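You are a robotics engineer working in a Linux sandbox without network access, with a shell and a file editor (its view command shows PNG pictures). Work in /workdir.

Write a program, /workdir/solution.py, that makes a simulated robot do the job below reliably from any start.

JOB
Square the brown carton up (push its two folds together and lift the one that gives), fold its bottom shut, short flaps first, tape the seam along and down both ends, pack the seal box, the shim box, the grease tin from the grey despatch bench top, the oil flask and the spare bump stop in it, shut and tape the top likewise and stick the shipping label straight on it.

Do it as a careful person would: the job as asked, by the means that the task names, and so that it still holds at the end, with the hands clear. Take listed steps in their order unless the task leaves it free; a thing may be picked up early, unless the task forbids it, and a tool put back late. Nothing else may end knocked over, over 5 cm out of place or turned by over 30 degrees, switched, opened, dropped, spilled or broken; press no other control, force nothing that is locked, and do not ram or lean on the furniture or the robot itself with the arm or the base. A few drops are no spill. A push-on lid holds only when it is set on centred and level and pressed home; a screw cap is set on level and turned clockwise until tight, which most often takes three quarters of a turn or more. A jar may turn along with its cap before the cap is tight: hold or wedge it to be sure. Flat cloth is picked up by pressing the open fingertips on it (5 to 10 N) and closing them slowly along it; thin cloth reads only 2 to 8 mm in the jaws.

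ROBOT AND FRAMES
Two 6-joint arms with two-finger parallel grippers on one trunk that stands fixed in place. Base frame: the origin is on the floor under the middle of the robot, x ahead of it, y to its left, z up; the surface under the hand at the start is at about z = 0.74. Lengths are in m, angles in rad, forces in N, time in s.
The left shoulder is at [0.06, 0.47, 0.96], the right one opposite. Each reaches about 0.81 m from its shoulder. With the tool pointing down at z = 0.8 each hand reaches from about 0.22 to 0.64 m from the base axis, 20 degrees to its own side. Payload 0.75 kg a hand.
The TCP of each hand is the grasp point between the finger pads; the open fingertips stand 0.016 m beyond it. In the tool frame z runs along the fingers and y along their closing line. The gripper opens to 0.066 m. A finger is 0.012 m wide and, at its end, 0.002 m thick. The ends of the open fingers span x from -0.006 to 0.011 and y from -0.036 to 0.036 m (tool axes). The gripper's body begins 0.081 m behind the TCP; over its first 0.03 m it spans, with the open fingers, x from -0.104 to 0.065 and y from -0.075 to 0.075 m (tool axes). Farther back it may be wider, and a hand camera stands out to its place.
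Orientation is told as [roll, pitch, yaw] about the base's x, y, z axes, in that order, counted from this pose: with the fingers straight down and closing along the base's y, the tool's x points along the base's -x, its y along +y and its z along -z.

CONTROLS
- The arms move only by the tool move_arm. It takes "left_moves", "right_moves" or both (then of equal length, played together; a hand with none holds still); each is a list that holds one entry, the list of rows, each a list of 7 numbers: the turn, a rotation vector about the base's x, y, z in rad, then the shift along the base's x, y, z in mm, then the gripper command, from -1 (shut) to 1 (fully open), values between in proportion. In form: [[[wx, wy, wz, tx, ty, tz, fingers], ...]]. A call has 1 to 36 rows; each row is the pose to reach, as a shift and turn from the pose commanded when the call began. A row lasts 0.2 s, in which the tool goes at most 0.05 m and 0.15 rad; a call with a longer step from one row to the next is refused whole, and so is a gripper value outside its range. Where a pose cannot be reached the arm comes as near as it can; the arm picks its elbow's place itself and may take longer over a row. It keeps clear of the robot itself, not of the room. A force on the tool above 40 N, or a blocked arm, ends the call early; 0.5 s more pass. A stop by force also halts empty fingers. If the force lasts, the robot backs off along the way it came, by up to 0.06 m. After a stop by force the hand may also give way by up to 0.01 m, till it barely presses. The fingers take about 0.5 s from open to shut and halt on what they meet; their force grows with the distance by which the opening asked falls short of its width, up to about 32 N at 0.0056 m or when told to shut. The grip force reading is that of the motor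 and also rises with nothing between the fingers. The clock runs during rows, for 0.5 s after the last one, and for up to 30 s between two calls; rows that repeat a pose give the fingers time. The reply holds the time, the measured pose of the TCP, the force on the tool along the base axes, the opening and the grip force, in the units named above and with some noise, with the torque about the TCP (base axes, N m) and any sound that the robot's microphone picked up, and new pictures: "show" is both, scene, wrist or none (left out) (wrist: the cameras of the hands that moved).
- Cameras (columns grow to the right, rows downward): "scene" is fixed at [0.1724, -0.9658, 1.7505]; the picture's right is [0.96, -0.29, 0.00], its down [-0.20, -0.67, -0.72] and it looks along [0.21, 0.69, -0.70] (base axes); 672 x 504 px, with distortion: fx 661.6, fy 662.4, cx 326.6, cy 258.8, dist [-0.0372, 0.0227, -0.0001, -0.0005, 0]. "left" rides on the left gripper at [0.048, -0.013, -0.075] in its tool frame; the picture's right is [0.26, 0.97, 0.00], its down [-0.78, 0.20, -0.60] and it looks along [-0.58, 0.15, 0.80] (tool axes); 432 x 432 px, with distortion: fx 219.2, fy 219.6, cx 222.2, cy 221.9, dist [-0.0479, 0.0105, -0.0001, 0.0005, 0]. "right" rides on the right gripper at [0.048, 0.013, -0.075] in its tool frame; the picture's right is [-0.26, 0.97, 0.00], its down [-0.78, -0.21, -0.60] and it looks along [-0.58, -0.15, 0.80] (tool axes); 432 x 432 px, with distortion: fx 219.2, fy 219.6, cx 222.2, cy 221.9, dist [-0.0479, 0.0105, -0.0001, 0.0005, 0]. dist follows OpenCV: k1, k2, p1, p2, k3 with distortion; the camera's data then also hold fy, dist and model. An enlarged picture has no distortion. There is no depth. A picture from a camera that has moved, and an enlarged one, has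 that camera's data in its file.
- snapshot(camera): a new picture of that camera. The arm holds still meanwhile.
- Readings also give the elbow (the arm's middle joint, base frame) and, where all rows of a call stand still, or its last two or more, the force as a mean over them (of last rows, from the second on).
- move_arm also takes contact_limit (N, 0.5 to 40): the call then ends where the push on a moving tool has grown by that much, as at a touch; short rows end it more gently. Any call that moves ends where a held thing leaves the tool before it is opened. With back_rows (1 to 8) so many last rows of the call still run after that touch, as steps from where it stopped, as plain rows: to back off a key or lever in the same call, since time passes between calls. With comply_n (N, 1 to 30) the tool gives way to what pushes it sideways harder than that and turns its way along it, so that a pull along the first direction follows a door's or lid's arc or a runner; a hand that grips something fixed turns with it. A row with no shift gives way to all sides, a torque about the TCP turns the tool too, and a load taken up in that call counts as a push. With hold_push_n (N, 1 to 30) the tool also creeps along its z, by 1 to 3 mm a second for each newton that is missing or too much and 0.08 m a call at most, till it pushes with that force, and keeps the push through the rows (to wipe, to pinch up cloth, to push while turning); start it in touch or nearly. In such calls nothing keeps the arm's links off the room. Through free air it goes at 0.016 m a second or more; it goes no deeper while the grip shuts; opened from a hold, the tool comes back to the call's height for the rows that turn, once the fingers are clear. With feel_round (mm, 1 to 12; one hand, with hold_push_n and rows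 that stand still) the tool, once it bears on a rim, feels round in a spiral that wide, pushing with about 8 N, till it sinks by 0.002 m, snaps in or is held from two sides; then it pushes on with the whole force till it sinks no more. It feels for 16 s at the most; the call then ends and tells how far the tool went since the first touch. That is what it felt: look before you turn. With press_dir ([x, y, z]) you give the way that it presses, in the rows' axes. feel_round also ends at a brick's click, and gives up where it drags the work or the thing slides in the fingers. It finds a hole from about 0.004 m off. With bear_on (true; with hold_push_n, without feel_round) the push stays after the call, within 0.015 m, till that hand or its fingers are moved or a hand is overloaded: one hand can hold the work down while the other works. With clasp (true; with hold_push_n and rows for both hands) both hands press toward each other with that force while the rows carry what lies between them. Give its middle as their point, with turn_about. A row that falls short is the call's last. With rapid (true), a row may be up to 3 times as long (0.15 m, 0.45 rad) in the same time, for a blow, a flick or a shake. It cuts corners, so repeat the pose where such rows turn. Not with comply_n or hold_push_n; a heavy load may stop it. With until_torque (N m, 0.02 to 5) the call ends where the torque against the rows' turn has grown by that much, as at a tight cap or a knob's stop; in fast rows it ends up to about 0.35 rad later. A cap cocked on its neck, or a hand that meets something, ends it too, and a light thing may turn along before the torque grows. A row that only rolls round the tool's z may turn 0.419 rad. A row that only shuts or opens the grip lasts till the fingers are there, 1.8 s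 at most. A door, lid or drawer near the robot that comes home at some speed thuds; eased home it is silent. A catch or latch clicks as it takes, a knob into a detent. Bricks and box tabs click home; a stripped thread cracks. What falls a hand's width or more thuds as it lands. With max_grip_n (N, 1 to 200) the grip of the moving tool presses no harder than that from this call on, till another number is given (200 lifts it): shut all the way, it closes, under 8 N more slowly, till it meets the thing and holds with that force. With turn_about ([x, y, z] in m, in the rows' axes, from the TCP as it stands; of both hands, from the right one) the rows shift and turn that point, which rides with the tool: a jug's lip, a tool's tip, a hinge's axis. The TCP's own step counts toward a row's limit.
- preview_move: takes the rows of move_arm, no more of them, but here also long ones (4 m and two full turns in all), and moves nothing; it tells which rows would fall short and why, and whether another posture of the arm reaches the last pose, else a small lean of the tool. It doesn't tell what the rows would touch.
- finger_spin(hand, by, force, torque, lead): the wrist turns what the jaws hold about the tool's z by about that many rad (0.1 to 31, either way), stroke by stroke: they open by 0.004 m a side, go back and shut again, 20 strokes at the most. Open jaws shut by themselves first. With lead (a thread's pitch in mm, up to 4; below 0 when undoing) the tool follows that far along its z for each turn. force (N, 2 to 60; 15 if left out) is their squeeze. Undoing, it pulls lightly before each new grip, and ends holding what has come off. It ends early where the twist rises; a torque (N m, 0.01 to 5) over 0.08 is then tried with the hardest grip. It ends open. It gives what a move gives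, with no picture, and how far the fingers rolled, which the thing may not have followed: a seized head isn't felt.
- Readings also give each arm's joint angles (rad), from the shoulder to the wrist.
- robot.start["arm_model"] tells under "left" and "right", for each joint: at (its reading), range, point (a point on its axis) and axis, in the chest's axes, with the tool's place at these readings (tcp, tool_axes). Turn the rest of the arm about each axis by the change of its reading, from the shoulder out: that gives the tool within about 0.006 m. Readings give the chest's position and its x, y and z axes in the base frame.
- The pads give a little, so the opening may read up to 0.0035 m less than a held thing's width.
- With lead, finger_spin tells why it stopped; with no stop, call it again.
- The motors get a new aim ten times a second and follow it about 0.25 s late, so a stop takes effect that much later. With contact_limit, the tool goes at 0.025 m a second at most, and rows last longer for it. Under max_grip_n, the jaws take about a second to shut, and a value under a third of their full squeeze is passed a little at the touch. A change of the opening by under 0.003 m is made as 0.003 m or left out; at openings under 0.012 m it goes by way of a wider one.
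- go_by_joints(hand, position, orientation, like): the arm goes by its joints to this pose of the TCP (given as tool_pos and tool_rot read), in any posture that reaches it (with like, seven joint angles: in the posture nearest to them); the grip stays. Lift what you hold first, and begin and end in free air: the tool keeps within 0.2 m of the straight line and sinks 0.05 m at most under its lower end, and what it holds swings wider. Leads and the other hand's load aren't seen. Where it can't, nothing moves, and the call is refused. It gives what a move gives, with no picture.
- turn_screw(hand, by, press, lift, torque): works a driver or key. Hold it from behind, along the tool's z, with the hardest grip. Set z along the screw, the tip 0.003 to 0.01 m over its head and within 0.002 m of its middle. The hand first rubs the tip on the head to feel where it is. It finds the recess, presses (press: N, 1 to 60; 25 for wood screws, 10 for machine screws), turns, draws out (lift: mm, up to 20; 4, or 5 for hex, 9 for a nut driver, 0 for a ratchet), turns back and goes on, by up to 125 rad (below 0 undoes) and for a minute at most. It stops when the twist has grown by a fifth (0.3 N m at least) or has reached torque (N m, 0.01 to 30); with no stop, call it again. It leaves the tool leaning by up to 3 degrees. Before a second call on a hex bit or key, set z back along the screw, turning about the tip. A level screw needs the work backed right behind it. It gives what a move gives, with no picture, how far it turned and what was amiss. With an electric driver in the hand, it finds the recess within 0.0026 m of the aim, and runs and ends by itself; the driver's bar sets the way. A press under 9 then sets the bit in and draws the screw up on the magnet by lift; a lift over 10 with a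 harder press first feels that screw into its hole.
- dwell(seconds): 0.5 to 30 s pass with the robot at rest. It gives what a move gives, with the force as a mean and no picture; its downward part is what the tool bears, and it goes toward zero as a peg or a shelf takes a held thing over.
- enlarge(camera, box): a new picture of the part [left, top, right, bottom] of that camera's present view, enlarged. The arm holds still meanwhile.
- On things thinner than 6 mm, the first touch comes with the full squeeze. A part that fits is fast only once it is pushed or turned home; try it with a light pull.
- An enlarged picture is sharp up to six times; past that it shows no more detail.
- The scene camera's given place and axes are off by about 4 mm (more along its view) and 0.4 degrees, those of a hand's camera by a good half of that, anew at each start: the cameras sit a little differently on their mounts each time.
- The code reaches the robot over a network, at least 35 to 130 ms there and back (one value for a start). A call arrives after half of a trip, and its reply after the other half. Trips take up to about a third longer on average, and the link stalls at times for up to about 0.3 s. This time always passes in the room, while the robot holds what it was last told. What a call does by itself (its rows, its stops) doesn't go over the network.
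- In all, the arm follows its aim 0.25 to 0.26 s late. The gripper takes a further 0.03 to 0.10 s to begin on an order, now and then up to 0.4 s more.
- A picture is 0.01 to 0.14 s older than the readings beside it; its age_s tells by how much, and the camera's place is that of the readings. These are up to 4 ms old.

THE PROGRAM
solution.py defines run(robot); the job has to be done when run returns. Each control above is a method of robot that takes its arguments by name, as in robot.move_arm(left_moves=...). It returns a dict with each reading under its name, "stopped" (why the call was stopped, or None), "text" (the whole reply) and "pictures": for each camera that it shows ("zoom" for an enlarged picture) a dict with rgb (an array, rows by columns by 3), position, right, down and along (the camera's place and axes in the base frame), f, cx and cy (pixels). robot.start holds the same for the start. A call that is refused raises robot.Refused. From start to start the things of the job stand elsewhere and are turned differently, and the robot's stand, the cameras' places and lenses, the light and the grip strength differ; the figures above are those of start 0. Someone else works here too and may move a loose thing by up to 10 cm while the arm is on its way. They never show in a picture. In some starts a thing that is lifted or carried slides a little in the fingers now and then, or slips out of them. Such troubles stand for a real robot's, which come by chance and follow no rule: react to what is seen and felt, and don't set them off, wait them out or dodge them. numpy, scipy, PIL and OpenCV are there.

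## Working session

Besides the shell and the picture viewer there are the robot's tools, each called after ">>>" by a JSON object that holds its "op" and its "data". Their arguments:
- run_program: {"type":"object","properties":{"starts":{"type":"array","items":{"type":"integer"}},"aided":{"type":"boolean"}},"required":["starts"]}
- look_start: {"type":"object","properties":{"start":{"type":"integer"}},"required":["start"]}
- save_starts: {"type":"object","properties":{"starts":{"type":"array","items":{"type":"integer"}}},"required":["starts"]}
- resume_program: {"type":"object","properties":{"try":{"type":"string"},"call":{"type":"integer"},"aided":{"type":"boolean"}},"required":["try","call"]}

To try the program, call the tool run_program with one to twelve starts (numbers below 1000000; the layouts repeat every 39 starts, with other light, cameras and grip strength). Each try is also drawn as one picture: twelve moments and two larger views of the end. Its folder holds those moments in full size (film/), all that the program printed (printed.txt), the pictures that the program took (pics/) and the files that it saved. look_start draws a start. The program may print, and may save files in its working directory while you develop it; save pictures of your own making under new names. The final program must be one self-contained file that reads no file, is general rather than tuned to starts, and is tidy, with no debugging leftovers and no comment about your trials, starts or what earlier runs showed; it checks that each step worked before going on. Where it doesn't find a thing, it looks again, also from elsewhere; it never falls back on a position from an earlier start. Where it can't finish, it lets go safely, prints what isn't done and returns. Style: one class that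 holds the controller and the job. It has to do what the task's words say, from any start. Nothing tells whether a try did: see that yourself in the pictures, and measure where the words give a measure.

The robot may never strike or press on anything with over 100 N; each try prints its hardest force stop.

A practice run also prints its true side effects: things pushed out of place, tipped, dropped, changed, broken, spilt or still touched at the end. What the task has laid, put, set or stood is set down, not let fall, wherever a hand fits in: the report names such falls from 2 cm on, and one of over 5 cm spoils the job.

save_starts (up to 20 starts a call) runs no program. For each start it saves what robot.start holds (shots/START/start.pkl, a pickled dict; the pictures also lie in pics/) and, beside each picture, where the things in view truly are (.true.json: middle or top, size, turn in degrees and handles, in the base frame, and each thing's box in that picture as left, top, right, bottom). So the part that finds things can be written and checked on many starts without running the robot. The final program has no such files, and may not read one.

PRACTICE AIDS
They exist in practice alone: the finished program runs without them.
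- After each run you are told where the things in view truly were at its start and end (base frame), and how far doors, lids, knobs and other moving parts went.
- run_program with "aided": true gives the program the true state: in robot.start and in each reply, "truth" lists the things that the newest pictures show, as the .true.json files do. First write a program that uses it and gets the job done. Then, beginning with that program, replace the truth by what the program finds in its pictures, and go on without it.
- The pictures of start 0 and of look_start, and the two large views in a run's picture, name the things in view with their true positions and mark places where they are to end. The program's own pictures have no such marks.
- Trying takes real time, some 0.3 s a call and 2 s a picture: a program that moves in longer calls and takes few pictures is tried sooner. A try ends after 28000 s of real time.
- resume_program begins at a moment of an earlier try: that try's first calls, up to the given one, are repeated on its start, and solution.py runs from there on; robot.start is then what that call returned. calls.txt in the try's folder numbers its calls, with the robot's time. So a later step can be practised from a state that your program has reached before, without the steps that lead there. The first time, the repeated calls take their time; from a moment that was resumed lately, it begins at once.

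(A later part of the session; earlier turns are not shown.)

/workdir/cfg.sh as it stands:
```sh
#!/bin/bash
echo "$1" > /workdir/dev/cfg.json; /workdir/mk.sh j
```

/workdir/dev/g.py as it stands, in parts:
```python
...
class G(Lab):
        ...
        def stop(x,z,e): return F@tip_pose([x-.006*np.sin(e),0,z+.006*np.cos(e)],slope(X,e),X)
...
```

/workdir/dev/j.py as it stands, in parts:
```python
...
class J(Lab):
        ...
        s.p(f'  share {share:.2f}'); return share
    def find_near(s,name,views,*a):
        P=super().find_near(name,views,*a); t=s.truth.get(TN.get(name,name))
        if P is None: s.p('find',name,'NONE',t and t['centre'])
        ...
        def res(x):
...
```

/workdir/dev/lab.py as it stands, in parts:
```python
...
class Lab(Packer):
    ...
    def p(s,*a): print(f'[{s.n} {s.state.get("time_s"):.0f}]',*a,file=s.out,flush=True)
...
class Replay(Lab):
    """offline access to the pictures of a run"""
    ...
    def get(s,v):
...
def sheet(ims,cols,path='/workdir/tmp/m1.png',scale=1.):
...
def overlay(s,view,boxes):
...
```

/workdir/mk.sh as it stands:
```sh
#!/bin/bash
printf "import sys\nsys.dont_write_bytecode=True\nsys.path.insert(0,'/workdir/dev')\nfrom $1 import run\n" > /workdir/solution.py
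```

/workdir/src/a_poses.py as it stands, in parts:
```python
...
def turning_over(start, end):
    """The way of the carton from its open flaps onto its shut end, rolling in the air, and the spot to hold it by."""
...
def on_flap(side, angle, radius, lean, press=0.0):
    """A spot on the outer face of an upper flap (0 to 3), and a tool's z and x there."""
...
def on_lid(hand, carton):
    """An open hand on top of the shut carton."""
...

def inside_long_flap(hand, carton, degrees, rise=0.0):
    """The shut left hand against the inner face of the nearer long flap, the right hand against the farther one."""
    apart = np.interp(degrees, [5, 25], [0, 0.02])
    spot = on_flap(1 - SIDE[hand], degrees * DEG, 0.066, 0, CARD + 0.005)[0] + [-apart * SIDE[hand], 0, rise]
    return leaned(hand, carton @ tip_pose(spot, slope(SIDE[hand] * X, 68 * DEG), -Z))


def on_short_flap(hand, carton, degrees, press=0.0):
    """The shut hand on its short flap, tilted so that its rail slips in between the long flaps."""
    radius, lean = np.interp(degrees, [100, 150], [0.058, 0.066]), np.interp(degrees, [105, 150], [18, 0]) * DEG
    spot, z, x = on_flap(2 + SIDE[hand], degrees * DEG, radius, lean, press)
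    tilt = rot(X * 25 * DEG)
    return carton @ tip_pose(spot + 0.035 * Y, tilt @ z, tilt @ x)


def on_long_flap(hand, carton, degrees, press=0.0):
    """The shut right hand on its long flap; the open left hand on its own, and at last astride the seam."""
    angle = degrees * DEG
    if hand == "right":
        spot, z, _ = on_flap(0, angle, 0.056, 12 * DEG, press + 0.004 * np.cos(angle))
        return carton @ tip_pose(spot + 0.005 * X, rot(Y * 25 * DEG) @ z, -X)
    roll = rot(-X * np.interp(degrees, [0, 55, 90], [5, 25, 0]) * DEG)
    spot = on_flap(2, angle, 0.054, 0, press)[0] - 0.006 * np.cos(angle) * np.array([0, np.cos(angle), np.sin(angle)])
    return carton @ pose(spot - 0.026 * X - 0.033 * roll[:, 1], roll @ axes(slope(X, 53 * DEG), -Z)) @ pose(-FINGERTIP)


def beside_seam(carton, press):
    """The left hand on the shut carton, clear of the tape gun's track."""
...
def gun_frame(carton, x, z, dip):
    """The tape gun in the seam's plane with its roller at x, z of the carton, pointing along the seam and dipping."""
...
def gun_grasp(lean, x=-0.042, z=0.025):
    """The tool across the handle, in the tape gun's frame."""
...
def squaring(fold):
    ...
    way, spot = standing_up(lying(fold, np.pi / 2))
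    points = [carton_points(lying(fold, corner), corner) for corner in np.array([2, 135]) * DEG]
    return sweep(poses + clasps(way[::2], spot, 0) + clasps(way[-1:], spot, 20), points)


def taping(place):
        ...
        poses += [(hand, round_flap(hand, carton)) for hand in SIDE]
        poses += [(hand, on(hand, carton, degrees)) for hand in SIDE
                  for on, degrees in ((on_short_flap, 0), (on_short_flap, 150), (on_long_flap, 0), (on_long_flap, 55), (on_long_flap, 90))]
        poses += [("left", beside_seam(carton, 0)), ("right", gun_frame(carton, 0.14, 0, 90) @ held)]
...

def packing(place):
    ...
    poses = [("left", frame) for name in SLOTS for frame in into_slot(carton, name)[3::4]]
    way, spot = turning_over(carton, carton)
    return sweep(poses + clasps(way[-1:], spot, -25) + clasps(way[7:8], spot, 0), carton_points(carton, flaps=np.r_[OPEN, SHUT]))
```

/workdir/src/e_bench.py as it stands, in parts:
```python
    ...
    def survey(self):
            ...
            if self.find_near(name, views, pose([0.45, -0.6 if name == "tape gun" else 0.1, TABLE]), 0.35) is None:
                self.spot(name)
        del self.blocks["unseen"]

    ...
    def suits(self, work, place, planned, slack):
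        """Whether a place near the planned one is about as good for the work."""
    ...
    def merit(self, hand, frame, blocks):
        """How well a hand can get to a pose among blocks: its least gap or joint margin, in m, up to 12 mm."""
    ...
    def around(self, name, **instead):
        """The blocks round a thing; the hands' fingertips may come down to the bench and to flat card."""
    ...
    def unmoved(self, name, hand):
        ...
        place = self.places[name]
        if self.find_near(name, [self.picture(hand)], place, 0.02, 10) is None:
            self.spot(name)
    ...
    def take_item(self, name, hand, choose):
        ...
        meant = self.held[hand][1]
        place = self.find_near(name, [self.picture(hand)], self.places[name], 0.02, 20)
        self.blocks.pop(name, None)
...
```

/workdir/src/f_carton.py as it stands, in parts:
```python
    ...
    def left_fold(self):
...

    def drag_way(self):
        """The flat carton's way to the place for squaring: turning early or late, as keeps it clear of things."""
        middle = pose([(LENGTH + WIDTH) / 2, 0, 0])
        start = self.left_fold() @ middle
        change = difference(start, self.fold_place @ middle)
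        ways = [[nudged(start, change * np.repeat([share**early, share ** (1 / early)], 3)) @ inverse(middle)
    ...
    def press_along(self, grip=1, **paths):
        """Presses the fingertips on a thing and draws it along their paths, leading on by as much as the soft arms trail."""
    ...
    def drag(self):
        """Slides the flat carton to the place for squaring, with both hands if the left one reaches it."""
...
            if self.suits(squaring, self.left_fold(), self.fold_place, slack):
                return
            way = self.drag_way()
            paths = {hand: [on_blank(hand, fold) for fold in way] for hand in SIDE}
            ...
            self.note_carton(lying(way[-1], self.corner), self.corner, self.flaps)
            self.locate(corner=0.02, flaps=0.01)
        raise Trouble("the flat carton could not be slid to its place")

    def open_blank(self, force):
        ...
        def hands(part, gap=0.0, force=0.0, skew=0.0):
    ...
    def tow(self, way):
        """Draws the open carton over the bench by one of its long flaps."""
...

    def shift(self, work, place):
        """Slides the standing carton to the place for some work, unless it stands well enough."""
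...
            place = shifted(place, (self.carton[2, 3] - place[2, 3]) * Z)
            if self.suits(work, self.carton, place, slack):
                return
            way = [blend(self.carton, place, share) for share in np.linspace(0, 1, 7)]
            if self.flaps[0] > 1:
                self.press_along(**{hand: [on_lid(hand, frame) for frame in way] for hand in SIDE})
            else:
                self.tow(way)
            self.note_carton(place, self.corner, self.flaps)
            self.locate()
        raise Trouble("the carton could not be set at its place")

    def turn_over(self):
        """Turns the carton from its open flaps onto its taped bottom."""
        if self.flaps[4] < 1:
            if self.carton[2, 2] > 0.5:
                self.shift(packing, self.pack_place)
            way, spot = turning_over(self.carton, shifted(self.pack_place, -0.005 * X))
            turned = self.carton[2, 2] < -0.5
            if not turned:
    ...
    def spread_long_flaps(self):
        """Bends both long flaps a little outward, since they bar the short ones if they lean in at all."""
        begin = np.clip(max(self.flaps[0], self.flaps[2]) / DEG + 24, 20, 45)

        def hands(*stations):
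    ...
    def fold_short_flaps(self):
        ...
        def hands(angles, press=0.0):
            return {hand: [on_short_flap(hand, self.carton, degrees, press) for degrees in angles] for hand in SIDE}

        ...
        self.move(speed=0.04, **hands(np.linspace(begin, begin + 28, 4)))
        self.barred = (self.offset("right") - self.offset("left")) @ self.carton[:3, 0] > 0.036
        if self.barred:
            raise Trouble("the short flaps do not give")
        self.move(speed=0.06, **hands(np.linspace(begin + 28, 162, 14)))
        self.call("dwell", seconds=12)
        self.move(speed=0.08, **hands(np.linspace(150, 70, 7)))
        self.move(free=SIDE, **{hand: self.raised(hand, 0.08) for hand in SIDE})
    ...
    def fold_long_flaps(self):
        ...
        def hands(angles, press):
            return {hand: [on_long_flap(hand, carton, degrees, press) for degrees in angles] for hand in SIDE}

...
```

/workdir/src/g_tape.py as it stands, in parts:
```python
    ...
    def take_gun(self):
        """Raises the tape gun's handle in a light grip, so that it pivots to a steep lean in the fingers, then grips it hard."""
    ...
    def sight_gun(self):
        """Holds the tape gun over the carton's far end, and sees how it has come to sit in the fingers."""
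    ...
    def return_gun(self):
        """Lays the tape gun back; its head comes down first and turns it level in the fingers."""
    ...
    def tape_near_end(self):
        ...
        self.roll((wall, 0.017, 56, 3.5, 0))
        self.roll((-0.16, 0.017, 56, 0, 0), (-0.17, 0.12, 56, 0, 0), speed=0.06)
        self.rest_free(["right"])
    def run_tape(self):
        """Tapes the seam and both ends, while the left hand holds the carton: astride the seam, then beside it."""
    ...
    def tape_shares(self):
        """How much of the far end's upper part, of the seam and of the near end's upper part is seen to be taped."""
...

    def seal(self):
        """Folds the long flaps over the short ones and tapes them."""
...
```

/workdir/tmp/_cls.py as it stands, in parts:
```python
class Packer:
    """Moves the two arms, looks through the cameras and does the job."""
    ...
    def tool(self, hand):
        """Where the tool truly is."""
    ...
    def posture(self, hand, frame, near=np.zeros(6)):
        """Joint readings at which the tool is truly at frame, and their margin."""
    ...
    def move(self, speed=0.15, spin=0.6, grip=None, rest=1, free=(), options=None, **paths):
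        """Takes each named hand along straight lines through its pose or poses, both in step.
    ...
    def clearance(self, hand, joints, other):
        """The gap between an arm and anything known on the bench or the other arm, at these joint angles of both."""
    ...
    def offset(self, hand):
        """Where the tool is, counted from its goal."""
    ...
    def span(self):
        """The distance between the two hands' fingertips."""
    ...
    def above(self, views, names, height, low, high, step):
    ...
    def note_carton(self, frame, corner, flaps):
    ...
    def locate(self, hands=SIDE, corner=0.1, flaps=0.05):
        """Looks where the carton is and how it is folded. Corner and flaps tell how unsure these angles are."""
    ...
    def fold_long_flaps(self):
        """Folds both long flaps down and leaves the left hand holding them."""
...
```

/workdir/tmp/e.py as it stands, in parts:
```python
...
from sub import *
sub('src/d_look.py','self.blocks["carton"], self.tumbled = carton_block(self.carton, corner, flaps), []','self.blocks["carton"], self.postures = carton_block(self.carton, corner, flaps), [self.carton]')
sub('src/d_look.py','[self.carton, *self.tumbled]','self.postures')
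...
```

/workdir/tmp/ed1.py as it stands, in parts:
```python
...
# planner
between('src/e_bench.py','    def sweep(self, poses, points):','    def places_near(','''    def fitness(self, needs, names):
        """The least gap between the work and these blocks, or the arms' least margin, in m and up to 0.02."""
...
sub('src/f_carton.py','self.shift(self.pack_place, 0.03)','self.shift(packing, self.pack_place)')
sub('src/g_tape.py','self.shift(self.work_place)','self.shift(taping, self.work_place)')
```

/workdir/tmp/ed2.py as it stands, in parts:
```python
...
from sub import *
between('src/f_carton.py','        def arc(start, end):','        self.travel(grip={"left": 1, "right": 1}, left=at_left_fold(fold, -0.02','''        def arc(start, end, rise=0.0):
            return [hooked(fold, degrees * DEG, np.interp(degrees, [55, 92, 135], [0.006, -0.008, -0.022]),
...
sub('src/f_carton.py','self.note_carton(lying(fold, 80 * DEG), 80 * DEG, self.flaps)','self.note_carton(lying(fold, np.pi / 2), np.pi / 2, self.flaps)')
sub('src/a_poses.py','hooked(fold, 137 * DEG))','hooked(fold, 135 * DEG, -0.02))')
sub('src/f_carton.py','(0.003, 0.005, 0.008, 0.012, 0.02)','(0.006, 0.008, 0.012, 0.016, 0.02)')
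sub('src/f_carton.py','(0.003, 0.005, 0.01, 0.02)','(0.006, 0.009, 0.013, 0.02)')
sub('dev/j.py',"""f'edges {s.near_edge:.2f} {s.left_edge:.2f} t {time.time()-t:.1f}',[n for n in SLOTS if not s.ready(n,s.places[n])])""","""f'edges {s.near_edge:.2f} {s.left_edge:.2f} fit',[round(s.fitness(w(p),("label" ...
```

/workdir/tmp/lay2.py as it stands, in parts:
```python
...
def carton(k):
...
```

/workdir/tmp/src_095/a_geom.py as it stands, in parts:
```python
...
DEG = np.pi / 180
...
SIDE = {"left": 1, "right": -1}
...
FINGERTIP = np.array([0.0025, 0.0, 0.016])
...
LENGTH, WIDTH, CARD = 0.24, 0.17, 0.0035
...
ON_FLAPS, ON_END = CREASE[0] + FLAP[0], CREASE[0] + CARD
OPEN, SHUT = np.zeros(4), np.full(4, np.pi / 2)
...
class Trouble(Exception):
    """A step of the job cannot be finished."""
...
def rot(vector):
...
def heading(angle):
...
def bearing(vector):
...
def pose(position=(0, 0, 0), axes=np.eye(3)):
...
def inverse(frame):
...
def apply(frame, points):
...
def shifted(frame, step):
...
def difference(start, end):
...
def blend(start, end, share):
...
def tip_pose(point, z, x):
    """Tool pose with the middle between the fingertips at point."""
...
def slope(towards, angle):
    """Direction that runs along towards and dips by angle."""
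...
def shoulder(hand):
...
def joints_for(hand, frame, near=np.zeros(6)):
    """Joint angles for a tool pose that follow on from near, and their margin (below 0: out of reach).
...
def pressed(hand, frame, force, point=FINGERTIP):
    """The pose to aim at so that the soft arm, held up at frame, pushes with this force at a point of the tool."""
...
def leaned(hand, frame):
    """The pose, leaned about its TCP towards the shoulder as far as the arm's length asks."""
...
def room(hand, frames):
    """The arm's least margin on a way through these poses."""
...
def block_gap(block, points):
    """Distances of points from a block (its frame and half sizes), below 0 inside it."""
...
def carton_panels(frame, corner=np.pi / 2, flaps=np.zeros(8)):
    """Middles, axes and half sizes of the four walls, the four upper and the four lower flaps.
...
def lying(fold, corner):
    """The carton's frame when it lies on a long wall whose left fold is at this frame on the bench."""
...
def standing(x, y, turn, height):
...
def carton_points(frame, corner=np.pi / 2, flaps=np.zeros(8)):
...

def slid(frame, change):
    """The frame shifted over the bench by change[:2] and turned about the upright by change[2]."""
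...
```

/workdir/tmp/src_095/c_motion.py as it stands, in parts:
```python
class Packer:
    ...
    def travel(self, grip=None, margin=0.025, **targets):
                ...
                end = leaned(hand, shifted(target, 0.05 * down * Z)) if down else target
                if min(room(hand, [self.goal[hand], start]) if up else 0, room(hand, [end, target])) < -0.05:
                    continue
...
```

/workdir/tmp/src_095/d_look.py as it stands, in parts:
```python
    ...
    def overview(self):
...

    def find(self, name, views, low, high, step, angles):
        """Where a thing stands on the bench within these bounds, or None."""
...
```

```bash
cd /workdir; cat > tmp/t29.py <<'E'
from t5 import *
def osf(hand,carton,degrees,roll):
    f=on_short_flap(hand,carton,degrees); return f@pose(FINGERTIP)@pose(axes=rot(Z*roll*DEG))@pose(-FINGERTIP)
def gapc(hand,roll):
    C=standing(.35,-.05,-1.45,ON_END); out=[]
    # exact-ish hand corners: rail, mount, camera
    P=np.concatenate([CUBE*[.018,.075,.0125]+[0,0,-.0825],CUBE*[.0375,.021,.0215]+[-.0775,0,-.1135],CUBE*.01+[.052,0,-.08],CUBE*[.027,.03,.013]+[0,0,-.055]])
    for d in (0,45,90,120,140,162):
        fl=np.r_[0,min(d,150)*DEG,0,min(d,150)*DEG,SHUT]; M,T,H=carton_panels(C,np.pi/2,fl); Q=apply(osf(hand,C,d,roll),P)
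        g=np.array([block_gap((pose(m,t.T),h),Q).min() for m,t,h in zip(M,T,H)]); out.append(f'{g.min()*1e3:.0f}({g.argmin()})')
    return out
for r in (-40,-25,0,25,40): print(r,gapc('left',r),gapc('right',r))
for x,y,a,h in ((.39,-.03,-75,ON_END),(.33,-.05,-83,ON_END),(.35,-.05,-69,ON_END),(.35,-.05,-91,ON_END),(.44,.01,-69,ON_END),(.37,-.05,-90,ON_FLAPS),(.38,-.12,-74,ON_FLAPS),(.35,-.08,-106,ON_FLAPS),(.37,-.22,-90,ON_FLAPS),(.35,-.08,-38,ON_END)):
    C=standing(x,y,a*DEG,h); print((x,y,a),end=' ')
    for hand in SIDE:
        print(hand,[round(room(hand,[osf(hand,C,d,r) for d in (0,50,100,130,162)]),2) for r in (-40,-25,0,25,40)],[round(joints_for(hand,osf(hand,C,d,0))[0][5],2) for d in (0,162)],end=' ')
    print()
E
cd tmp; python3 t29.py | sed 's/np.float64//g; s/[()]\([-0-9]*\.[0-9]*\))/\1/g'
```

```text
-40 ['25(7)', '20(4)', '7(4)', '7(4)', '5(7)', '6(7)'] ['25(5)', '39(5)', '24(4)', '14(5)', '2(5)', '4(1)']
-25 ['25(7)', '14(4)', '4(4)', '4(4)', '3(4)', '-1(7)'] ['17(5)', '23(4)', '10(4)', '8(4)', '-0(5)', '-0(5)']
0 ['16(7)', '16(4)', '5(4)', '5(4)', '4(7)', '-1(7)'] ['16(5)', '16(4)', '5(4)', '5(4)', '4(5)', '-1(5)']
25 ['17(7)', '23(4)', '10(4)', '8(4)', '-0(7)', '-0(7)'] ['25(5)', '14(4)', '4(4)', '4(4)', '3(4)', '-1(5)']
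40 ['25(7)', '39(7)', '24(4)', '14(7)', '2(7)', '4(3)'] ['25(5)', '20(4)', '7(4)', '7(4)', '5(5)', '6(5)']
(0.39, -0.03, -75) left [0.42, 0.24, -0.13, 0.31, 0.42] [3.04, -3.1] right [0.23, 0.23, 0.23, 0.1, -0.17] [1.66, 2.51] 
(0.33, -0.05, -83) left [0.37, 0.18, -0.12, 0.32, 0.37] [2.97, -3.11] right [0.1, 0.1, 0.1, -0.34, -0.61] [2.06, 2.95] 
(0.35, -0.05, -69) left [0.48, 0.48, 0.1, 0.08, 0.35] [-2.93, -2.92] right [0.18, 0.18, 0.17, 0.14, -0.13] [1.46, 2.47] 
(0.35, -0.05, -91) left [0.05, -0.35, 0.09, 0.32, 0.32] [2.58, 2.96] right [0.14, 0.14, -0.01, -0.46, -0.72] [2.39, 3.06] 
(0.44, 0.01, -69) left [0.41, 0.24, -0.13, 0.31, 0.41] [3.03, -3.1] right [0.41, 0.41, 0.42, 0.41, 0.15] [1.56, 2.2] 
(0.37, -0.05, -90) left [-0.05, -0.21, 0.23, 0.54, 0.54] [2.48, 2.82] right [0.39, 0.38, 0.26, -0.18, -0.45] [2.23, 2.79] 
(0.38, -0.12, -74) left [0.25, 0.2, -0.01, 0.25, 0.25] [3.01, 3.06] right [0.37, 0.37, 0.36, 0.36, 0.12] [1.46, 2.23] 
(0.35, -0.08, -106) left [-0.16, 0.11, 0.54, 0.55, 0.55] [2.06, 2.51] right [0.44, 0.32, -0.12, 0.03, 0.29] [2.82, -3.11] 
(0.37, -0.22, -90) left [-0.53, -0.53, -0.53, -0.53, -0.54] [2.61, 2.71] right [0.29, 0.29, 0.28, 0.12, -0.15] [1.52, 2.49] 
(0.35, -0.08, -38) left [0.23, 0.23, 0.23, 0.13, -0.14] [-2.33, -2.49] right [0.22, 0.22, 0.21, 0.21, 0.21] [0.83, 1.22] 
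```

```bash
cd /workdir; cat > tmp/ed3.py <<'E'
import sys; sys.path.insert(0,'tmp')
from sub import *
between('src/a_poses.py','def inside_long_flap(','def on_long_flap(','''def inside_long_flap(hand, carton, degrees, rise=0.0):
    """The shut left hand against the inner face of the nearer long flap, the right hand against the farther one."""
    apart, radius = np.interp(degrees, [5, 25], [0, 0.02]), np.interp(degrees, [30, 65], [0.066, 0.082])
    spot = on_flap(1 - SIDE[hand], degrees * DEG, radius, 0, CARD + 0.005)[0] + [-apart * SIDE[hand], 0, rise]
    return leaned(hand, carton @ tip_pose(spot, slope(SIDE[hand] * X, 68 * DEG), -Z))


def on_short_flap(hand, carton, degrees, press=0.0):
    """The shut hand on its short flap, tilted so that its rail slips in between the long flaps, and rolled off the wrist's stop."""

    def at(degrees, roll):
        radius, lean = np.interp(degrees, [100, 150], [0.058, 0.066]), np.interp(degrees, [105, 150], [18, 0]) * DEG
        spot, z, x = on_flap(2 + SIDE[hand], degrees * DEG, radius, lean, press)
        tilt = rot(X * 25 * DEG)
        return carton @ tip_pose(spot + 0.035 * Y, tilt @ z, tilt @ rot(z * roll) @ x)

    wrist = joints_for(hand, at(130, 0))[0][5]
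    return at(degrees, SIDE[hand] * np.sign(wrist) * (abs(wrist) > 2.6) * 40 * DEG)


def bending(side, carton, degrees, rest):
    """The force that bends an upper flap so far from the angle at which it rests."""
    face = np.cos(degrees * DEG) * heading((side - 1) * np.pi / 2) + np.sin(degrees * DEG) * Z
    return -np.interp(degrees - rest, [0, 12, 40], [0, 2.4, 3.8]) * carton[:3, :3] @ face


''')
between('src/f_carton.py','    def shift(self, work, place):','    def turn_over(self):','''    def shift(self, work, place):
        """Slides the standing carton to the place for some work, unless it stands well enough.

        Each further go aims beyond the place by as much as the last one fell short.
        """
        aim = place = shifted(place, (self.carton[2, 3] - place[2, 3]) * Z)
        for slack in (0.006, 0.009, 0.013, 0.02):
            if self.suits(work, self.carton, place, slack):
                return
            if 15 * DEG < self.flaps[0] < 75 * DEG:
                self.spread_long_flaps()
            way = [blend(self.carton, aim, share) for share in np.linspace(0, 1, 7)]
            if self.flaps[0] > 75 * DEG:
                self.press_along(**{hand: [on_lid(hand, frame) for frame in way] for hand in SIDE})
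            else:
                self.tow(way)
            self.note_carton(place, self.corner, self.flaps)
            self.locate(flaps=0.03)
            aim = beyond(aim, self.carton, place)
        raise Trouble("the carton could not be set at its place")

''')
sub('src/a_geom.py','''def slid(frame, change):''','''def beyond(aim, reached, wanted):
    """An aim on the bench, corrected by a limited part of what was missed."""
    return slid(aim, np.clip(0.8 * difference(reached, wanted)[[0, 1, 5]], [-0.02, -0.02, -0.12], [0.02, 0.02, 0.12]))


def slid(frame, change):''')
sub('src/f_carton.py','''    def drag_way(self):
        """The flat carton's way to the place for squaring: turning early or late, as keeps it clear of things."""''','''    def drag_way(self, aim):
        """The flat carton's way to where its left fold shall lie: turning early or late, as keeps it clear of things."""''')
sub('src/f_carton.py','difference(start, self.fold_place @ middle)','difference(start, aim @ middle)')
sub('src/e_bench.py','self.drag_way()','self.drag_way(self.fold_place)')
sub('src/f_carton.py','''        for slack in (0.006, 0.008, 0.012, 0.016, 0.02):''','''        aim = self.fold_place
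        for slack in (0.006, 0.008, 0.012, 0.016, 0.02):''')
sub('src/f_carton.py','way = self.drag_way()','way = self.drag_way(aim)')
sub('src/f_carton.py','''            self.locate(corner=0.02, flaps=0.01)
        raise Trouble("the flat''','''            self.locate(corner=0.02, flaps=0.01)
            aim = beyond(aim, self.left_fold(), self.fold_place)
        raise Trouble("the flat''')
sub('src/f_carton.py','np.clip(max(self.flaps[0], self.flaps[2]) / DEG + 24, 20, 45)','np.clip(max(self.flaps[0], self.flaps[2]) / DEG + 22, 20, 65)')
sub('src/f_carton.py','''            return {hand: [on_short_flap(hand, self.carton, degrees, press) for degrees in angles] for hand in SIDE}''','''            return {hand: [pressed(hand, on_short_flap(hand, self.carton, degrees, press), bending(2 + SIDE[hand], self.carton, degrees, begin))
                           for degrees in angles] for hand in SIDE}''')
sub('src/f_carton.py','''        self.barred = (self.offset("right") - self.offset("left")) @ self.carton[:3, 0] > 0.036''','''        reached = [apply(on_short_flap(hand, self.carton, begin + 28), FINGERTIP) for hand in SIDE]
        self.barred = self.span() - np.linalg.norm(reached[0] - reached[1]) > 0.024''')
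sub('src/f_carton.py','np.linspace(begin + 28, 162, 14)','np.linspace(begin + 28, 158, 14)')
sub('src/f_carton.py','''        self.move(speed=0.08, **hands(np.linspace(150, 70, 7)))''','''        self.move(speed=0.08, **{hand: [on_short_flap(hand, self.carton, degrees) for degrees in np.linspace(150, 70, 7)] for hand in SIDE})''')
sub('src/f_carton.py','''            return {hand: [on_long_flap(hand, carton, degrees, press) for degrees in angles] for hand in SIDE}''','''            return {hand: [pressed(hand, on_long_flap(hand, carton, degrees, press), bending(1 + SIDE[hand], carton, degrees, begin) * [1, 1, 0])
                           for degrees in angles] for hand in SIDE}''')
sub('src/a_poses.py','''    points = [carton_points(lying(fold, corner), corner) for corner in np.array([2, 135]) * DEG]
''','''    poses += [(hand, on_short_flap(hand, way[-1], degrees)) for hand in SIDE for degrees in (0, 150)]
    points = [carton_points(lying(fold, corner), corner) for corner in np.array([2, 135]) * DEG]
''')
sub('src/a_poses.py','''    way, spot = turning_over(carton, carton)
''','''    poses += [(hand, on_short_flap(hand, carton, degrees)) for hand in SIDE for degrees in (0, 150)]
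    way, spot = turning_over(carton, carton)
''')
sub('src/a_poses.py','''for on, degrees in ((on_short_flap, 0), (on_short_flap, 150), (on_long_flap, 0), (on_long_flap, 55), (on_long_flap, 90))]''','''for degrees in (0, 55, 90)]''')
sub('src/a_poses.py','''        poses += [(hand, on(hand, carton, degrees)) for hand in SIDE
                  for''','''        poses += [(hand, on_long_flap(hand, carton, degrees)) for hand in SIDE for''')
E
python3 tmp/ed3.py; cat tmp/t26.py | head -12; grep -E "find tape|sight" runs/095_start2/log.txt | head -5
cat > tmp/t30.py <<'E'
from t5 import *
r=R(); r.start=pickle.load(open('/workdir/shots/2/start.pkl','rb')); os.chdir('/workdir/tmp'); s=J(r,resume=('095_start2','short1')); s.out=sys.stdout
d=pickle.load(open('/workdir/runs/095_start2/ck_short1.pkl','rb')); s.state=d['state']
s.note_carton(standing(.34,-.079,-38*DEG,ON_FLAPS),np.pi/2,np.r_[SHUT,OPEN])
P=s.places['tape gun']; b=s.around('tape gun'); print(P[:3,3],bearing(P[:,0])/DEG,[(l,round(s.merit('right',P@gun_grasp(l),b),3)) for l in (40,35,30,25,20)])
del s.blocks['tape gun']; s.held['right']='tape gun',inverse(gun_grasp(53))
for l in (40,30):
    T=leaned('right',shifted(P@gun_grasp(l),.12*Z)); print(T[:3,3],s.posture('right',T))
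    S=gun_frame(s.carton,-.17,.12,56)@gun_grasp(53); print(s.posture('right',S))
    s.goal['right']=S; s.aim['right']=s.posture('right',S)[0]; s.aim['left']=s.posture('left',shifted(beside_seam(s.carton,0),.08*Z))[0]
    for up in range(0,6):
        st=leaned('right',shifted(S,.05*up*Z)) if up else S; print(up,round(room('right',[S,st]),2),[round(s.clearance('right',q,s.aim['left'])*1e3) for q in np.linspace(s.posture('right',st)[0],s.posture('right',T)[0],15)])
E
cd tmp; python3 t30.py
```

```text
import sys; sys.path.insert(0,'/workdir/dev')
from j import *
os.chdir('/workdir/tmp')
class R: start={}
for run in ('085_start9','085_start2','058_start0'):
    s=J(R(),resume=(run,'square')); way,spot=standing_up(s.carton); print(run,s.corner/DEG)
    for h in SIDE:
        roll,t=s.clasping(h,way,spot); print(h,roll,np.round(np.array(t)/DEG), 'errs',(s.errors[h][:6]/DEG).round(1))
        if run=='085_start9':
            for f,a in zip(way,t): print('  ',(joints_for(h,at_end_wall(h,f,spot,a,0,roll))[0]/DEG).round(0))
[62 93] find tape gun [ 0.493 -0.636] 14 err [-0.  6.] -1 
[338 568] find tape gun [ 0.494 -0.636] 14 err [1. 6.] -1 
[341 574] find tape gun [ 0.494 -0.638] 15 err [1. 4.] 0 
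[345 578] find tape gun [ 0.494 -0.638] 16 err [1. 4.] 1 
[354 600] sight 0.53 [ -1.1   0.5   0.8   0.4 -12.9  -0.3] err (array([-3.,  2., -2.]), array([ 0., -0.,  0.]))
[ 0.558 -0.621  0.74 ] 26.999999999999996 [(40, 0.012), (35, 0.012), (30, 0.012), (25, 0.012), (20, 0.012)]
[ 0.528 -0.655  0.885] (array([-0.583,  0.444,  1.706,  0.847,  0.839,  1.48 ]), np.float64(0.6185957200246164))
(array([ 1.667,  0.784,  0.196, -0.892,  1.854,  0.127]), np.float64(-0.1149587354588899))
0 -0.08 [46, -10, -57, -65, -55, -55, -53, -34, 15, 59, 67, 74, 78, 78, 75]
1 -0.08 [46, -10, -58, -64, -50, -50, -57, -34, 18, 66, 70, 75, 78, 77, 75]
2 -0.08 [35, -10, -58, -67, -51, -27, -37, -19, 32, 80, 81, 83, 82, 79, 75]
3 -0.08 [7, -13, -64, -69, -60, -14, -16, 6, 50, 92, 90, 90, 85, 80, 75]
4 -0.08 [11, -48, -40, -61, -69, 1, 20, 35, 73, 106, 100, 96, 88, 81, 75]
5 -0.08 [67, -20, -69, -63, -30, 7, 65, 70, 105, 121, 111, 100, 89, 82, 75]
[ 0.528 -0.655  0.885] (array([-0.528,  0.452,  1.615,  0.56 ,  0.885,  1.759]), np.float64(0.6650084831916452))
(array([ 1.667,  0.784,  0.196, -0.892,  1.854,  0.127]), np.float64(-0.1149587354588899))
0 -0.08 [46, -10, -54, -70, -50, -46, -35, -1, 53, 51, 51, 53, 54, 53, 49]
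1 -0.08 [46, -9, -56, -65, -60, -39, -35, -2, 54, 61, 59, 58, 57, 54, 49]
2 -0.08 [35, -12, -59, -66, -50, -18, -25, 12, 66, 77, 72, 67, 63, 57, 49]
3 -0.08 [7, -12, -54, -61, -60, -1, 2, 34, 82, 93, 83, 76, 68, 60, 49]
4 -0.08 [11, -49, -47, -70, -57, 1, 42, 60, 103, 109, 96, 85, 74, 63, 49]
5 -0.08 [67, -15, -71, -60, -16, 13, 78, 94, 132, 127, 109, 94, 80, 65, 49]
```

```bash
cd /workdir; cat > tmp/ed4.py <<'E'
import sys; sys.path.insert(0,'tmp')
from sub import *
sub('src/g_tape.py','(-0.17, 0.12, 56, 0, 0), speed=0.06)','(-0.162, 0.095, 56, 0, 0), (-0.07, 0.125, 66, 0, 0), speed=0.06)')
between('src/g_tape.py','    def seal(self):',None,'''    def taped(self):
        return self.flaps[[0, 2]].min() > 75 * DEG and (self.tape_shares() >= [0.8, 0.92, 0.8]).all()

    def seal(self):
        """Folds the long flaps over the short ones and tapes them."""
        if self.taped():
            return
        self.shift(taping, self.work_place)
        self.fold_long_flaps()
        self.spot("tape gun")
        self.take_gun()
        self.sight_gun()
        self.run_tape()
        self.return_gun()
        self.locate(corner=0.03, flaps=0.02)
        if not self.taped():
            raise Trouble("the tape does not cover the seam and both ends")
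''')
sub('src/c_motion.py','room(hand, [self.goal[hand], start]) if up else 0','room(hand, [start]) if up else 0')
E
python3 tmp/ed4.py; cat tmp/t24.py; grep -n "def match" -A32 src/b_vision.py; grep -n "def from_above" -A22 src/b_vision.py; grep -n "def colour_maps" -A22 src/b_vision.py
```

```text
import sys; sys.path.insert(0,'/workdir/dev')
from j import *
s=Replay('085_start1'); s.places={}; s.blocks={}
V=[s.get(v) for v in s.saved if v['n']<=62]
name='spare bump stop'; P=np.array([.54,.072])
maps,grid,_=s.above(V,['orange','light','dark','saturation','value'],TABLE+.04,P-.06,P+.06,.001)
print(match(maps,grid,THINGS[name][3],[0])[0])
for p in THINGS[name][3]: print(p, match(maps,grid,[p],[0])[0])
ims=[np.uint8(np.clip(maps[k]*200+(100 if k=='light' else 0),0,255)).repeat(2,0).repeat(2,1) for k in maps]
for w in V:
    u=project(w,s.eye(w),np.r_[P,.77])
    if (u>20).all() and (u<412).all() and len(ims)<18:
        im=cv2.getRectSubPix(overlay(s,w,None),(60,60),tuple(map(float,u))); ims.append(cv2.resize(im,(240,240),interpolation=cv2.INTER_CUBIC))
sheet(ims,6)
215:def match(maps, grid, pattern, angles):
216-    """The best place for a pattern in maps from above: its score and its frame."""
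217-    step = grid[1, 0, 0] - grid[0, 0, 0]
218-    size = max(np.linalg.norm(shape[:2]) + np.linalg.norm(shape[2:]) for _, _, shape, *_ in pattern)
219-    line = step * np.arange(-int(size / step), int(size / step) + 1)
220-    best = -np.inf, None
221-    for angle in angles:
222-        points = np.stack(np.meshgrid(line, line, indexing="ij"), -1) @ rot(Z * angle)[:2, :2]
223-        kernels = {}
224-        for name, weight, shape, *holes in pattern:
225-            part = patch(np.array(shape), points) & ~np.any([patch(np.array(hole), points) for hole in holes], axis=0)
226-            kernels[name] = kernels.get(name, 0) + weight * part / part.sum()
227-        score = sum(cv2.filter2D(maps[name], -1, kernel, borderType=cv2.BORDER_REPLICATE) for name, kernel in kernels.items())
228-        if score.max() > best[0]:
229-            best = score.max(), pose(grid[np.unravel_index(score.argmax(), score.shape)], rot(Z * angle))
230-    return best
195:def from_above(views, eyes, names, height, low, high, step):
196-    """The views' mean of each named map on a level plane, the plane's points and how well each is seen."""
197-    grid = level_grid(low, high, step, height)
198-    sums, total = np.zeros((len(names), *grid.shape[:2]), np.float32), np.zeros(grid.shape[:2], np.float32)
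199-    for view, eye in zip(views, eyes):
200-        pixels = project(view, eye, grid).astype(np.float32)
201-        distance = np.linalg.norm(grid - eye[:3, 3], axis=2)
202-        weight = cv2.remap(view["known"], pixels, None, cv2.INTER_LINEAR) * ((eye[2, 3] - height) / distance) ** 4
203-        weight *= np.minimum(view["lens"][0, 0] / distance / 1000, 1.5) ** 2
204-        sums += [weight * cv2.remap(view[name], pixels, None, cv2.INTER_LINEAR) for name in names]
205-        total += weight
206-    return dict(zip(names, sums / (total + 1e-4))), grid, total
207-
208-
209-def patch(shape, points):
210-    """Which points lie in a disc or a rectangle."""
211-    local = points - shape[:2]
212-    return np.linalg.norm(local, axis=-1) < shape[2] if len(shape) == 3 else (np.abs(local) < shape[2:]).all(axis=-1)
213-
214-
215-def match(maps, grid, pattern, angles):
216-    """The best place for a pattern in maps from above: its score and its frame."""
217-    step = grid[1, 0, 0] - grid[0, 0, 0]
45:def colour_maps(rgb):
46-    """A map of each colour that matters, from a picture in which the bench is 1, 1, 1."""
47-    hue, saturation, value = np.moveaxis(cv2.cvtColor(rgb, cv2.COLOR_RGB2HSV), 2, 0)
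48-    hue = (hue + 60) % 360 - 60
49-    maps = {name: band(hue, *hues, 5) * band(saturation, *saturations, 0.1) * band(value, dark, 9, 0.15)
50-            for name, (hues, saturations, dark) in COLOURS.items()}
51-    return dict(maps, value=value, saturation=saturation, warmth=rgb[..., 0] - rgb[..., 2], dark=band(value, -1, 0.6, 0.3),
52-                light=np.log(np.clip(cv2.morphologyEx(rgb.min(axis=2), cv2.MORPH_CLOSE, np.ones((5, 5))), 0.7, 1.5)))
53-
54-
55-def level_grid(low, high, step, height):
56-    """Points on a level plane; rows run along x and columns along y."""
57-    return np.stack(np.meshgrid(*[np.arange(a, b, step) for a, b in zip(low, high)], [height], indexing="ij"), -1)[:, :, 0]
58-
59-
60-def project(view, eye, points):
61-    local = (np.asarray(points, float) - eye[:3, 3]) @ eye[:3, :3]
62-    return local[..., :2] / np.maximum(local[..., 2:], 1e-3) * view["lens"][0, 0] + view["lens"][:2, 2]
63-
64-
65-def sample(image, pixels):
66-    return map_coordinates(image, [pixels[..., 1], pixels[..., 0]], order=1)
67-
```

```bash
cd /workdir; cat > tmp/t24.py <<'E'
import sys; sys.path.insert(0,'/workdir/dev')
from j import *
# t24 run name x y nmax [nmin]
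s=Replay(sys.argv[1]); s.places={}; s.blocks={}
V=[s.get(v) for v in s.saved if int(sys.argv[6] if len(sys.argv)>6 else 0)<=v['n']<=int(sys.argv[5])]
name=sys.argv[2]; P=np.array(sys.argv[3:5],float); pat=THINGS[name][3]; H=THINGS[name][2]; r=THINGS[name][0]+.025
names=sorted({p[0] for p in pat}); maps,grid,_=s.above(V,names,TABLE+H,P-r,P+r,2*r/120)
A=np.arange(0,360,10)*DEG; sc,F=match(maps,grid,pat,A); print(sc,F[:2,3],bearing(F[:,0])/DEG)
ims=[np.uint8(np.clip(maps[k]*200+(100 if k=='light' else 0),0,255))[:120,:120].repeat(2,0).repeat(2,1) for k in maps]
for w in V:
    u=project(w,s.eye(w),np.r_[P,TABLE+H])
    if (u>20).all() and (u<np.array(w['value'].shape[::-1])-20).all() and len(ims)<12:
        im=cv2.getRectSubPix(overlay(s,w,None),(100,100),tuple(map(float,u))); ims.append(cv2.resize(im,(240,240),interpolation=cv2.INTER_CUBIC))
sheet(ims,6)
E
grep -E "find|text" runs/095_start10/log.txt | head -8 | cut -c1-150; python3 tmp/t24.py 095_start10 "seal box" .242 .132 82
```

```text
[64 106] find seal box NONE [0.242, 0.132, 0.756]
[82 132] find seal box NONE [0.242, 0.132, 0.756]
[152 237] find seal box NONE [0.242, 0.132, 0.756]
[170 263] find seal box NONE [0.242, 0.132, 0.756]
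[240 369] find seal box NONE [0.242, 0.132, 0.756]
[258 395] find seal box NONE [0.242, 0.132, 0.756]
[328 500] find seal box NONE [0.242, 0.132, 0.756]
[346 526] find seal box NONE [0.242, 0.132, 0.756]
0.5116637 [0.239 0.131] -160.00000000000003
```

View /workdir/tmp/m1.png

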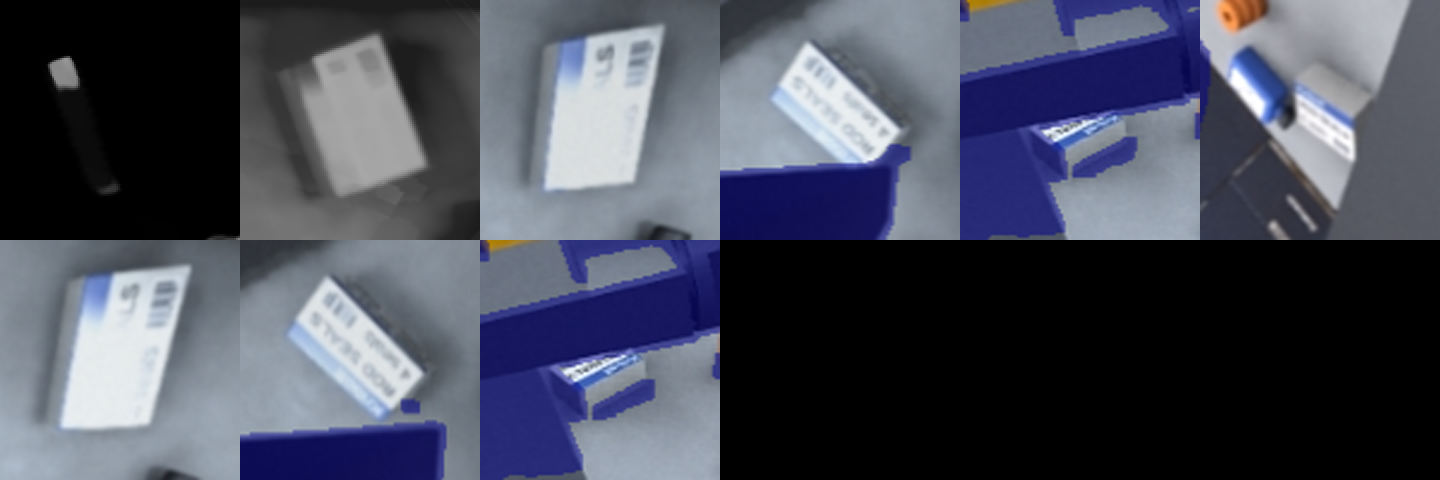

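```bash
cd /workdir; cat > tmp/ed5.py <<'E'
import sys; sys.path.insert(0,'tmp')
from sub import *
between('src/d_look.py','    def find(self, name, views, low, high, step, angles):',None,'''    def find_near(self, name, views, place, within=0.13, degrees=180, least=0.52):
        """Finds a thing near a place and heading, first roughly and then closely, and notes where it is."""
        length, width, height, pattern = THINGS[name]
        for size, step, turns in ((length + 0.02 + within, 0.003, np.arange(-degrees, degrees + 1, 10)), (length + 0.02, 0.0012, np.arange(-10, 11))):
            maps, grid, _ = self.above(views, {part[0] for part in pattern}, TABLE + height, place[:2, 3] - size, place[:2, 3] + size, step)
            score, place = match(maps, grid, pattern, [0] if length == width else bearing(place[:, 0]) + turns * DEG)
        if score < least:
            return None
        self.places[name] = shifted(place, -height * Z)
        self.blocks[name] = thing_block(name, self.places[name])
        return self.places[name]

    def spot(self, name, views=None):
        """Looks for a thing from close by and from the side where it was last, else at its likeliest place on the bench."""
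        for again in (False, True):
            if again or name not in self.places:
                middle = pose([0.45, -0.55 if name == "tape gun" else 0, TABLE])
                if self.find_near(name, self.overview() if again or not views else views, middle, 0.45, least=0.25) is None:
                    continue
            target = apply(self.places[name], THINGS[name][2] * Z)
            hand = min(SIDE, key=lambda hand: np.linalg.norm(target - shoulder(hand)) - 0.03 * SIDE[hand])
            way = bearing(shoulder(hand) - target)
            for aside, nearest, height in ((0, 0.04, 0.25), (1.2, 0.13, 0.3), (-1.2, 0.13, 0.3)):
                places = [target + (nearest + out) * heading(way + aside) + height * Z for out in (0, 0.04, 0.08, 0.13, 0.18, -0.09)]
                if self.find_near(name, self.look(hand, target, places), self.places[name]) is not None:
                    return self.places[name]
        raise Trouble(f"the {name} was not found")
''')
sub('src/e_bench.py','''                self.spot(name)
        del self.blocks["unseen"]''','''                self.spot(name, views)
        del self.blocks["unseen"]''')
sub('src/e_bench.py','[self.picture(hand)], place, 0.02, 10) is None','[self.picture(hand)], place, 0.02, 10, 0.38) is None')
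sub('src/e_bench.py','self.places[name], 0.02, 20)','self.places[name], 0.02, 20, 0.42)')
sub('dev/j.py','''    def find_near(s,name,views,*a):
        P=super().find_near(name,views,*a);''','''    def find_near(s,name,views,*a,**k):
        P=super().find_near(name,views,*a,**k);''')
E
python3 tmp/ed5.py; grep -n "self.find(" src/*; cat > tmp/t31.py <<'E'
import sys; sys.path.insert(0,'/workdir/dev')
from j import *
import lab
# scores of true hits and of empty places in single wrist views
_m=lab.match; last=[0]
def m(*a): r=_m(*a); last[0]=r[0]; return r
lab.match=m
for run in ('095_start1','095_start2','095_start13'):
    s=Replay(run); s.places={}; s.blocks={}; s.out=open('/dev/null','w'); res={}
    for v in s.saved:
        if v['camera']!='left' or not 63<v['n']<180: continue
        w=s.get(v); tool=true_pose('left',s.errors['left'],w['joints'])
        for n in SLOTS:
            t=v['truth'].get(n)
            if t and np.linalg.norm(tool[:3,3]-t['centre'])<.11 and np.linalg.norm(tool[:2,3]-t['centre'][:2])<.07 and t['centre'][2]<.765:
                P=standing(*t['centre'][:2],t['yaw']*DEG,0); sc=[]
                for Q in (P,P@pose(axes=rot(Z*np.pi))): Packer.find_near(s,n,[w],Q,.02,10,0); sc.append(last[0])
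                f=[]
                for d in ([.08,0,0],[0,.08,0],[0,-.08,0]):
                    Packer.find_near(s,n,[w],shifted(P,d),.0,10,0)
                    if np.linalg.norm(s.places[n][:2,3]-P[:2,3])>.03: f.append(last[0])
                res.setdefault(n,[]).append(f'{max(sc):.2f}/{max(f+[0]):.2f}')
    print(run); [print('  ',n,*r) for n,r in res.items()]
E
python3 tmp/t31.py
```

```text
095_start1
   seal box 1.15/0.14 1.10/0.18 0.65/0.12
   grease tin 1.10/0.00 0.81/0.00
   oil flask 1.11/0.30 1.06/0.30 0.82/0.00
   shim box 0.94/0.07 0.94/0.09 0.94/0.13
   spare bump stop 0.87/0.22 1.02/0.51 0.99/0.57
095_start2
   spare bump stop 1.03/0.19 1.05/0.21 0.94/0.21
   oil flask 1.10/0.30 1.03/0.30 0.77/0.30
   grease tin 1.10/0.00 1.11/0.00 0.88/0.00
   shim box 1.24/0.10 1.22/0.10 0.71/0.08
   seal box 0.95/0.14 1.07/0.13 0.84/0.00
095_start13
   seal box 1.26/0.00 0.79/0.06
   spare bump stop 1.03/0.22 1.05/0.19 1.00/0.12
   grease tin 1.13/0.00 1.15/0.00 0.97/0.00
   shim box 1.34/0.11 1.31/0.23 0.96/0.11
```

```bash
cd /workdir; ./cfg.sh '{"fatal":5}'; cd tmp; python3 t11.py 0 25
```

```text
0 (0.37,0.04,-90) | (0.37,-0.10,-38) | (0.35,-0.05,-83) 0s
25 (0.44,0.04,-90) | (0.43,-0.06,-38) st58 m-0.03 | (0.44,0.01,-69) 2s
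```

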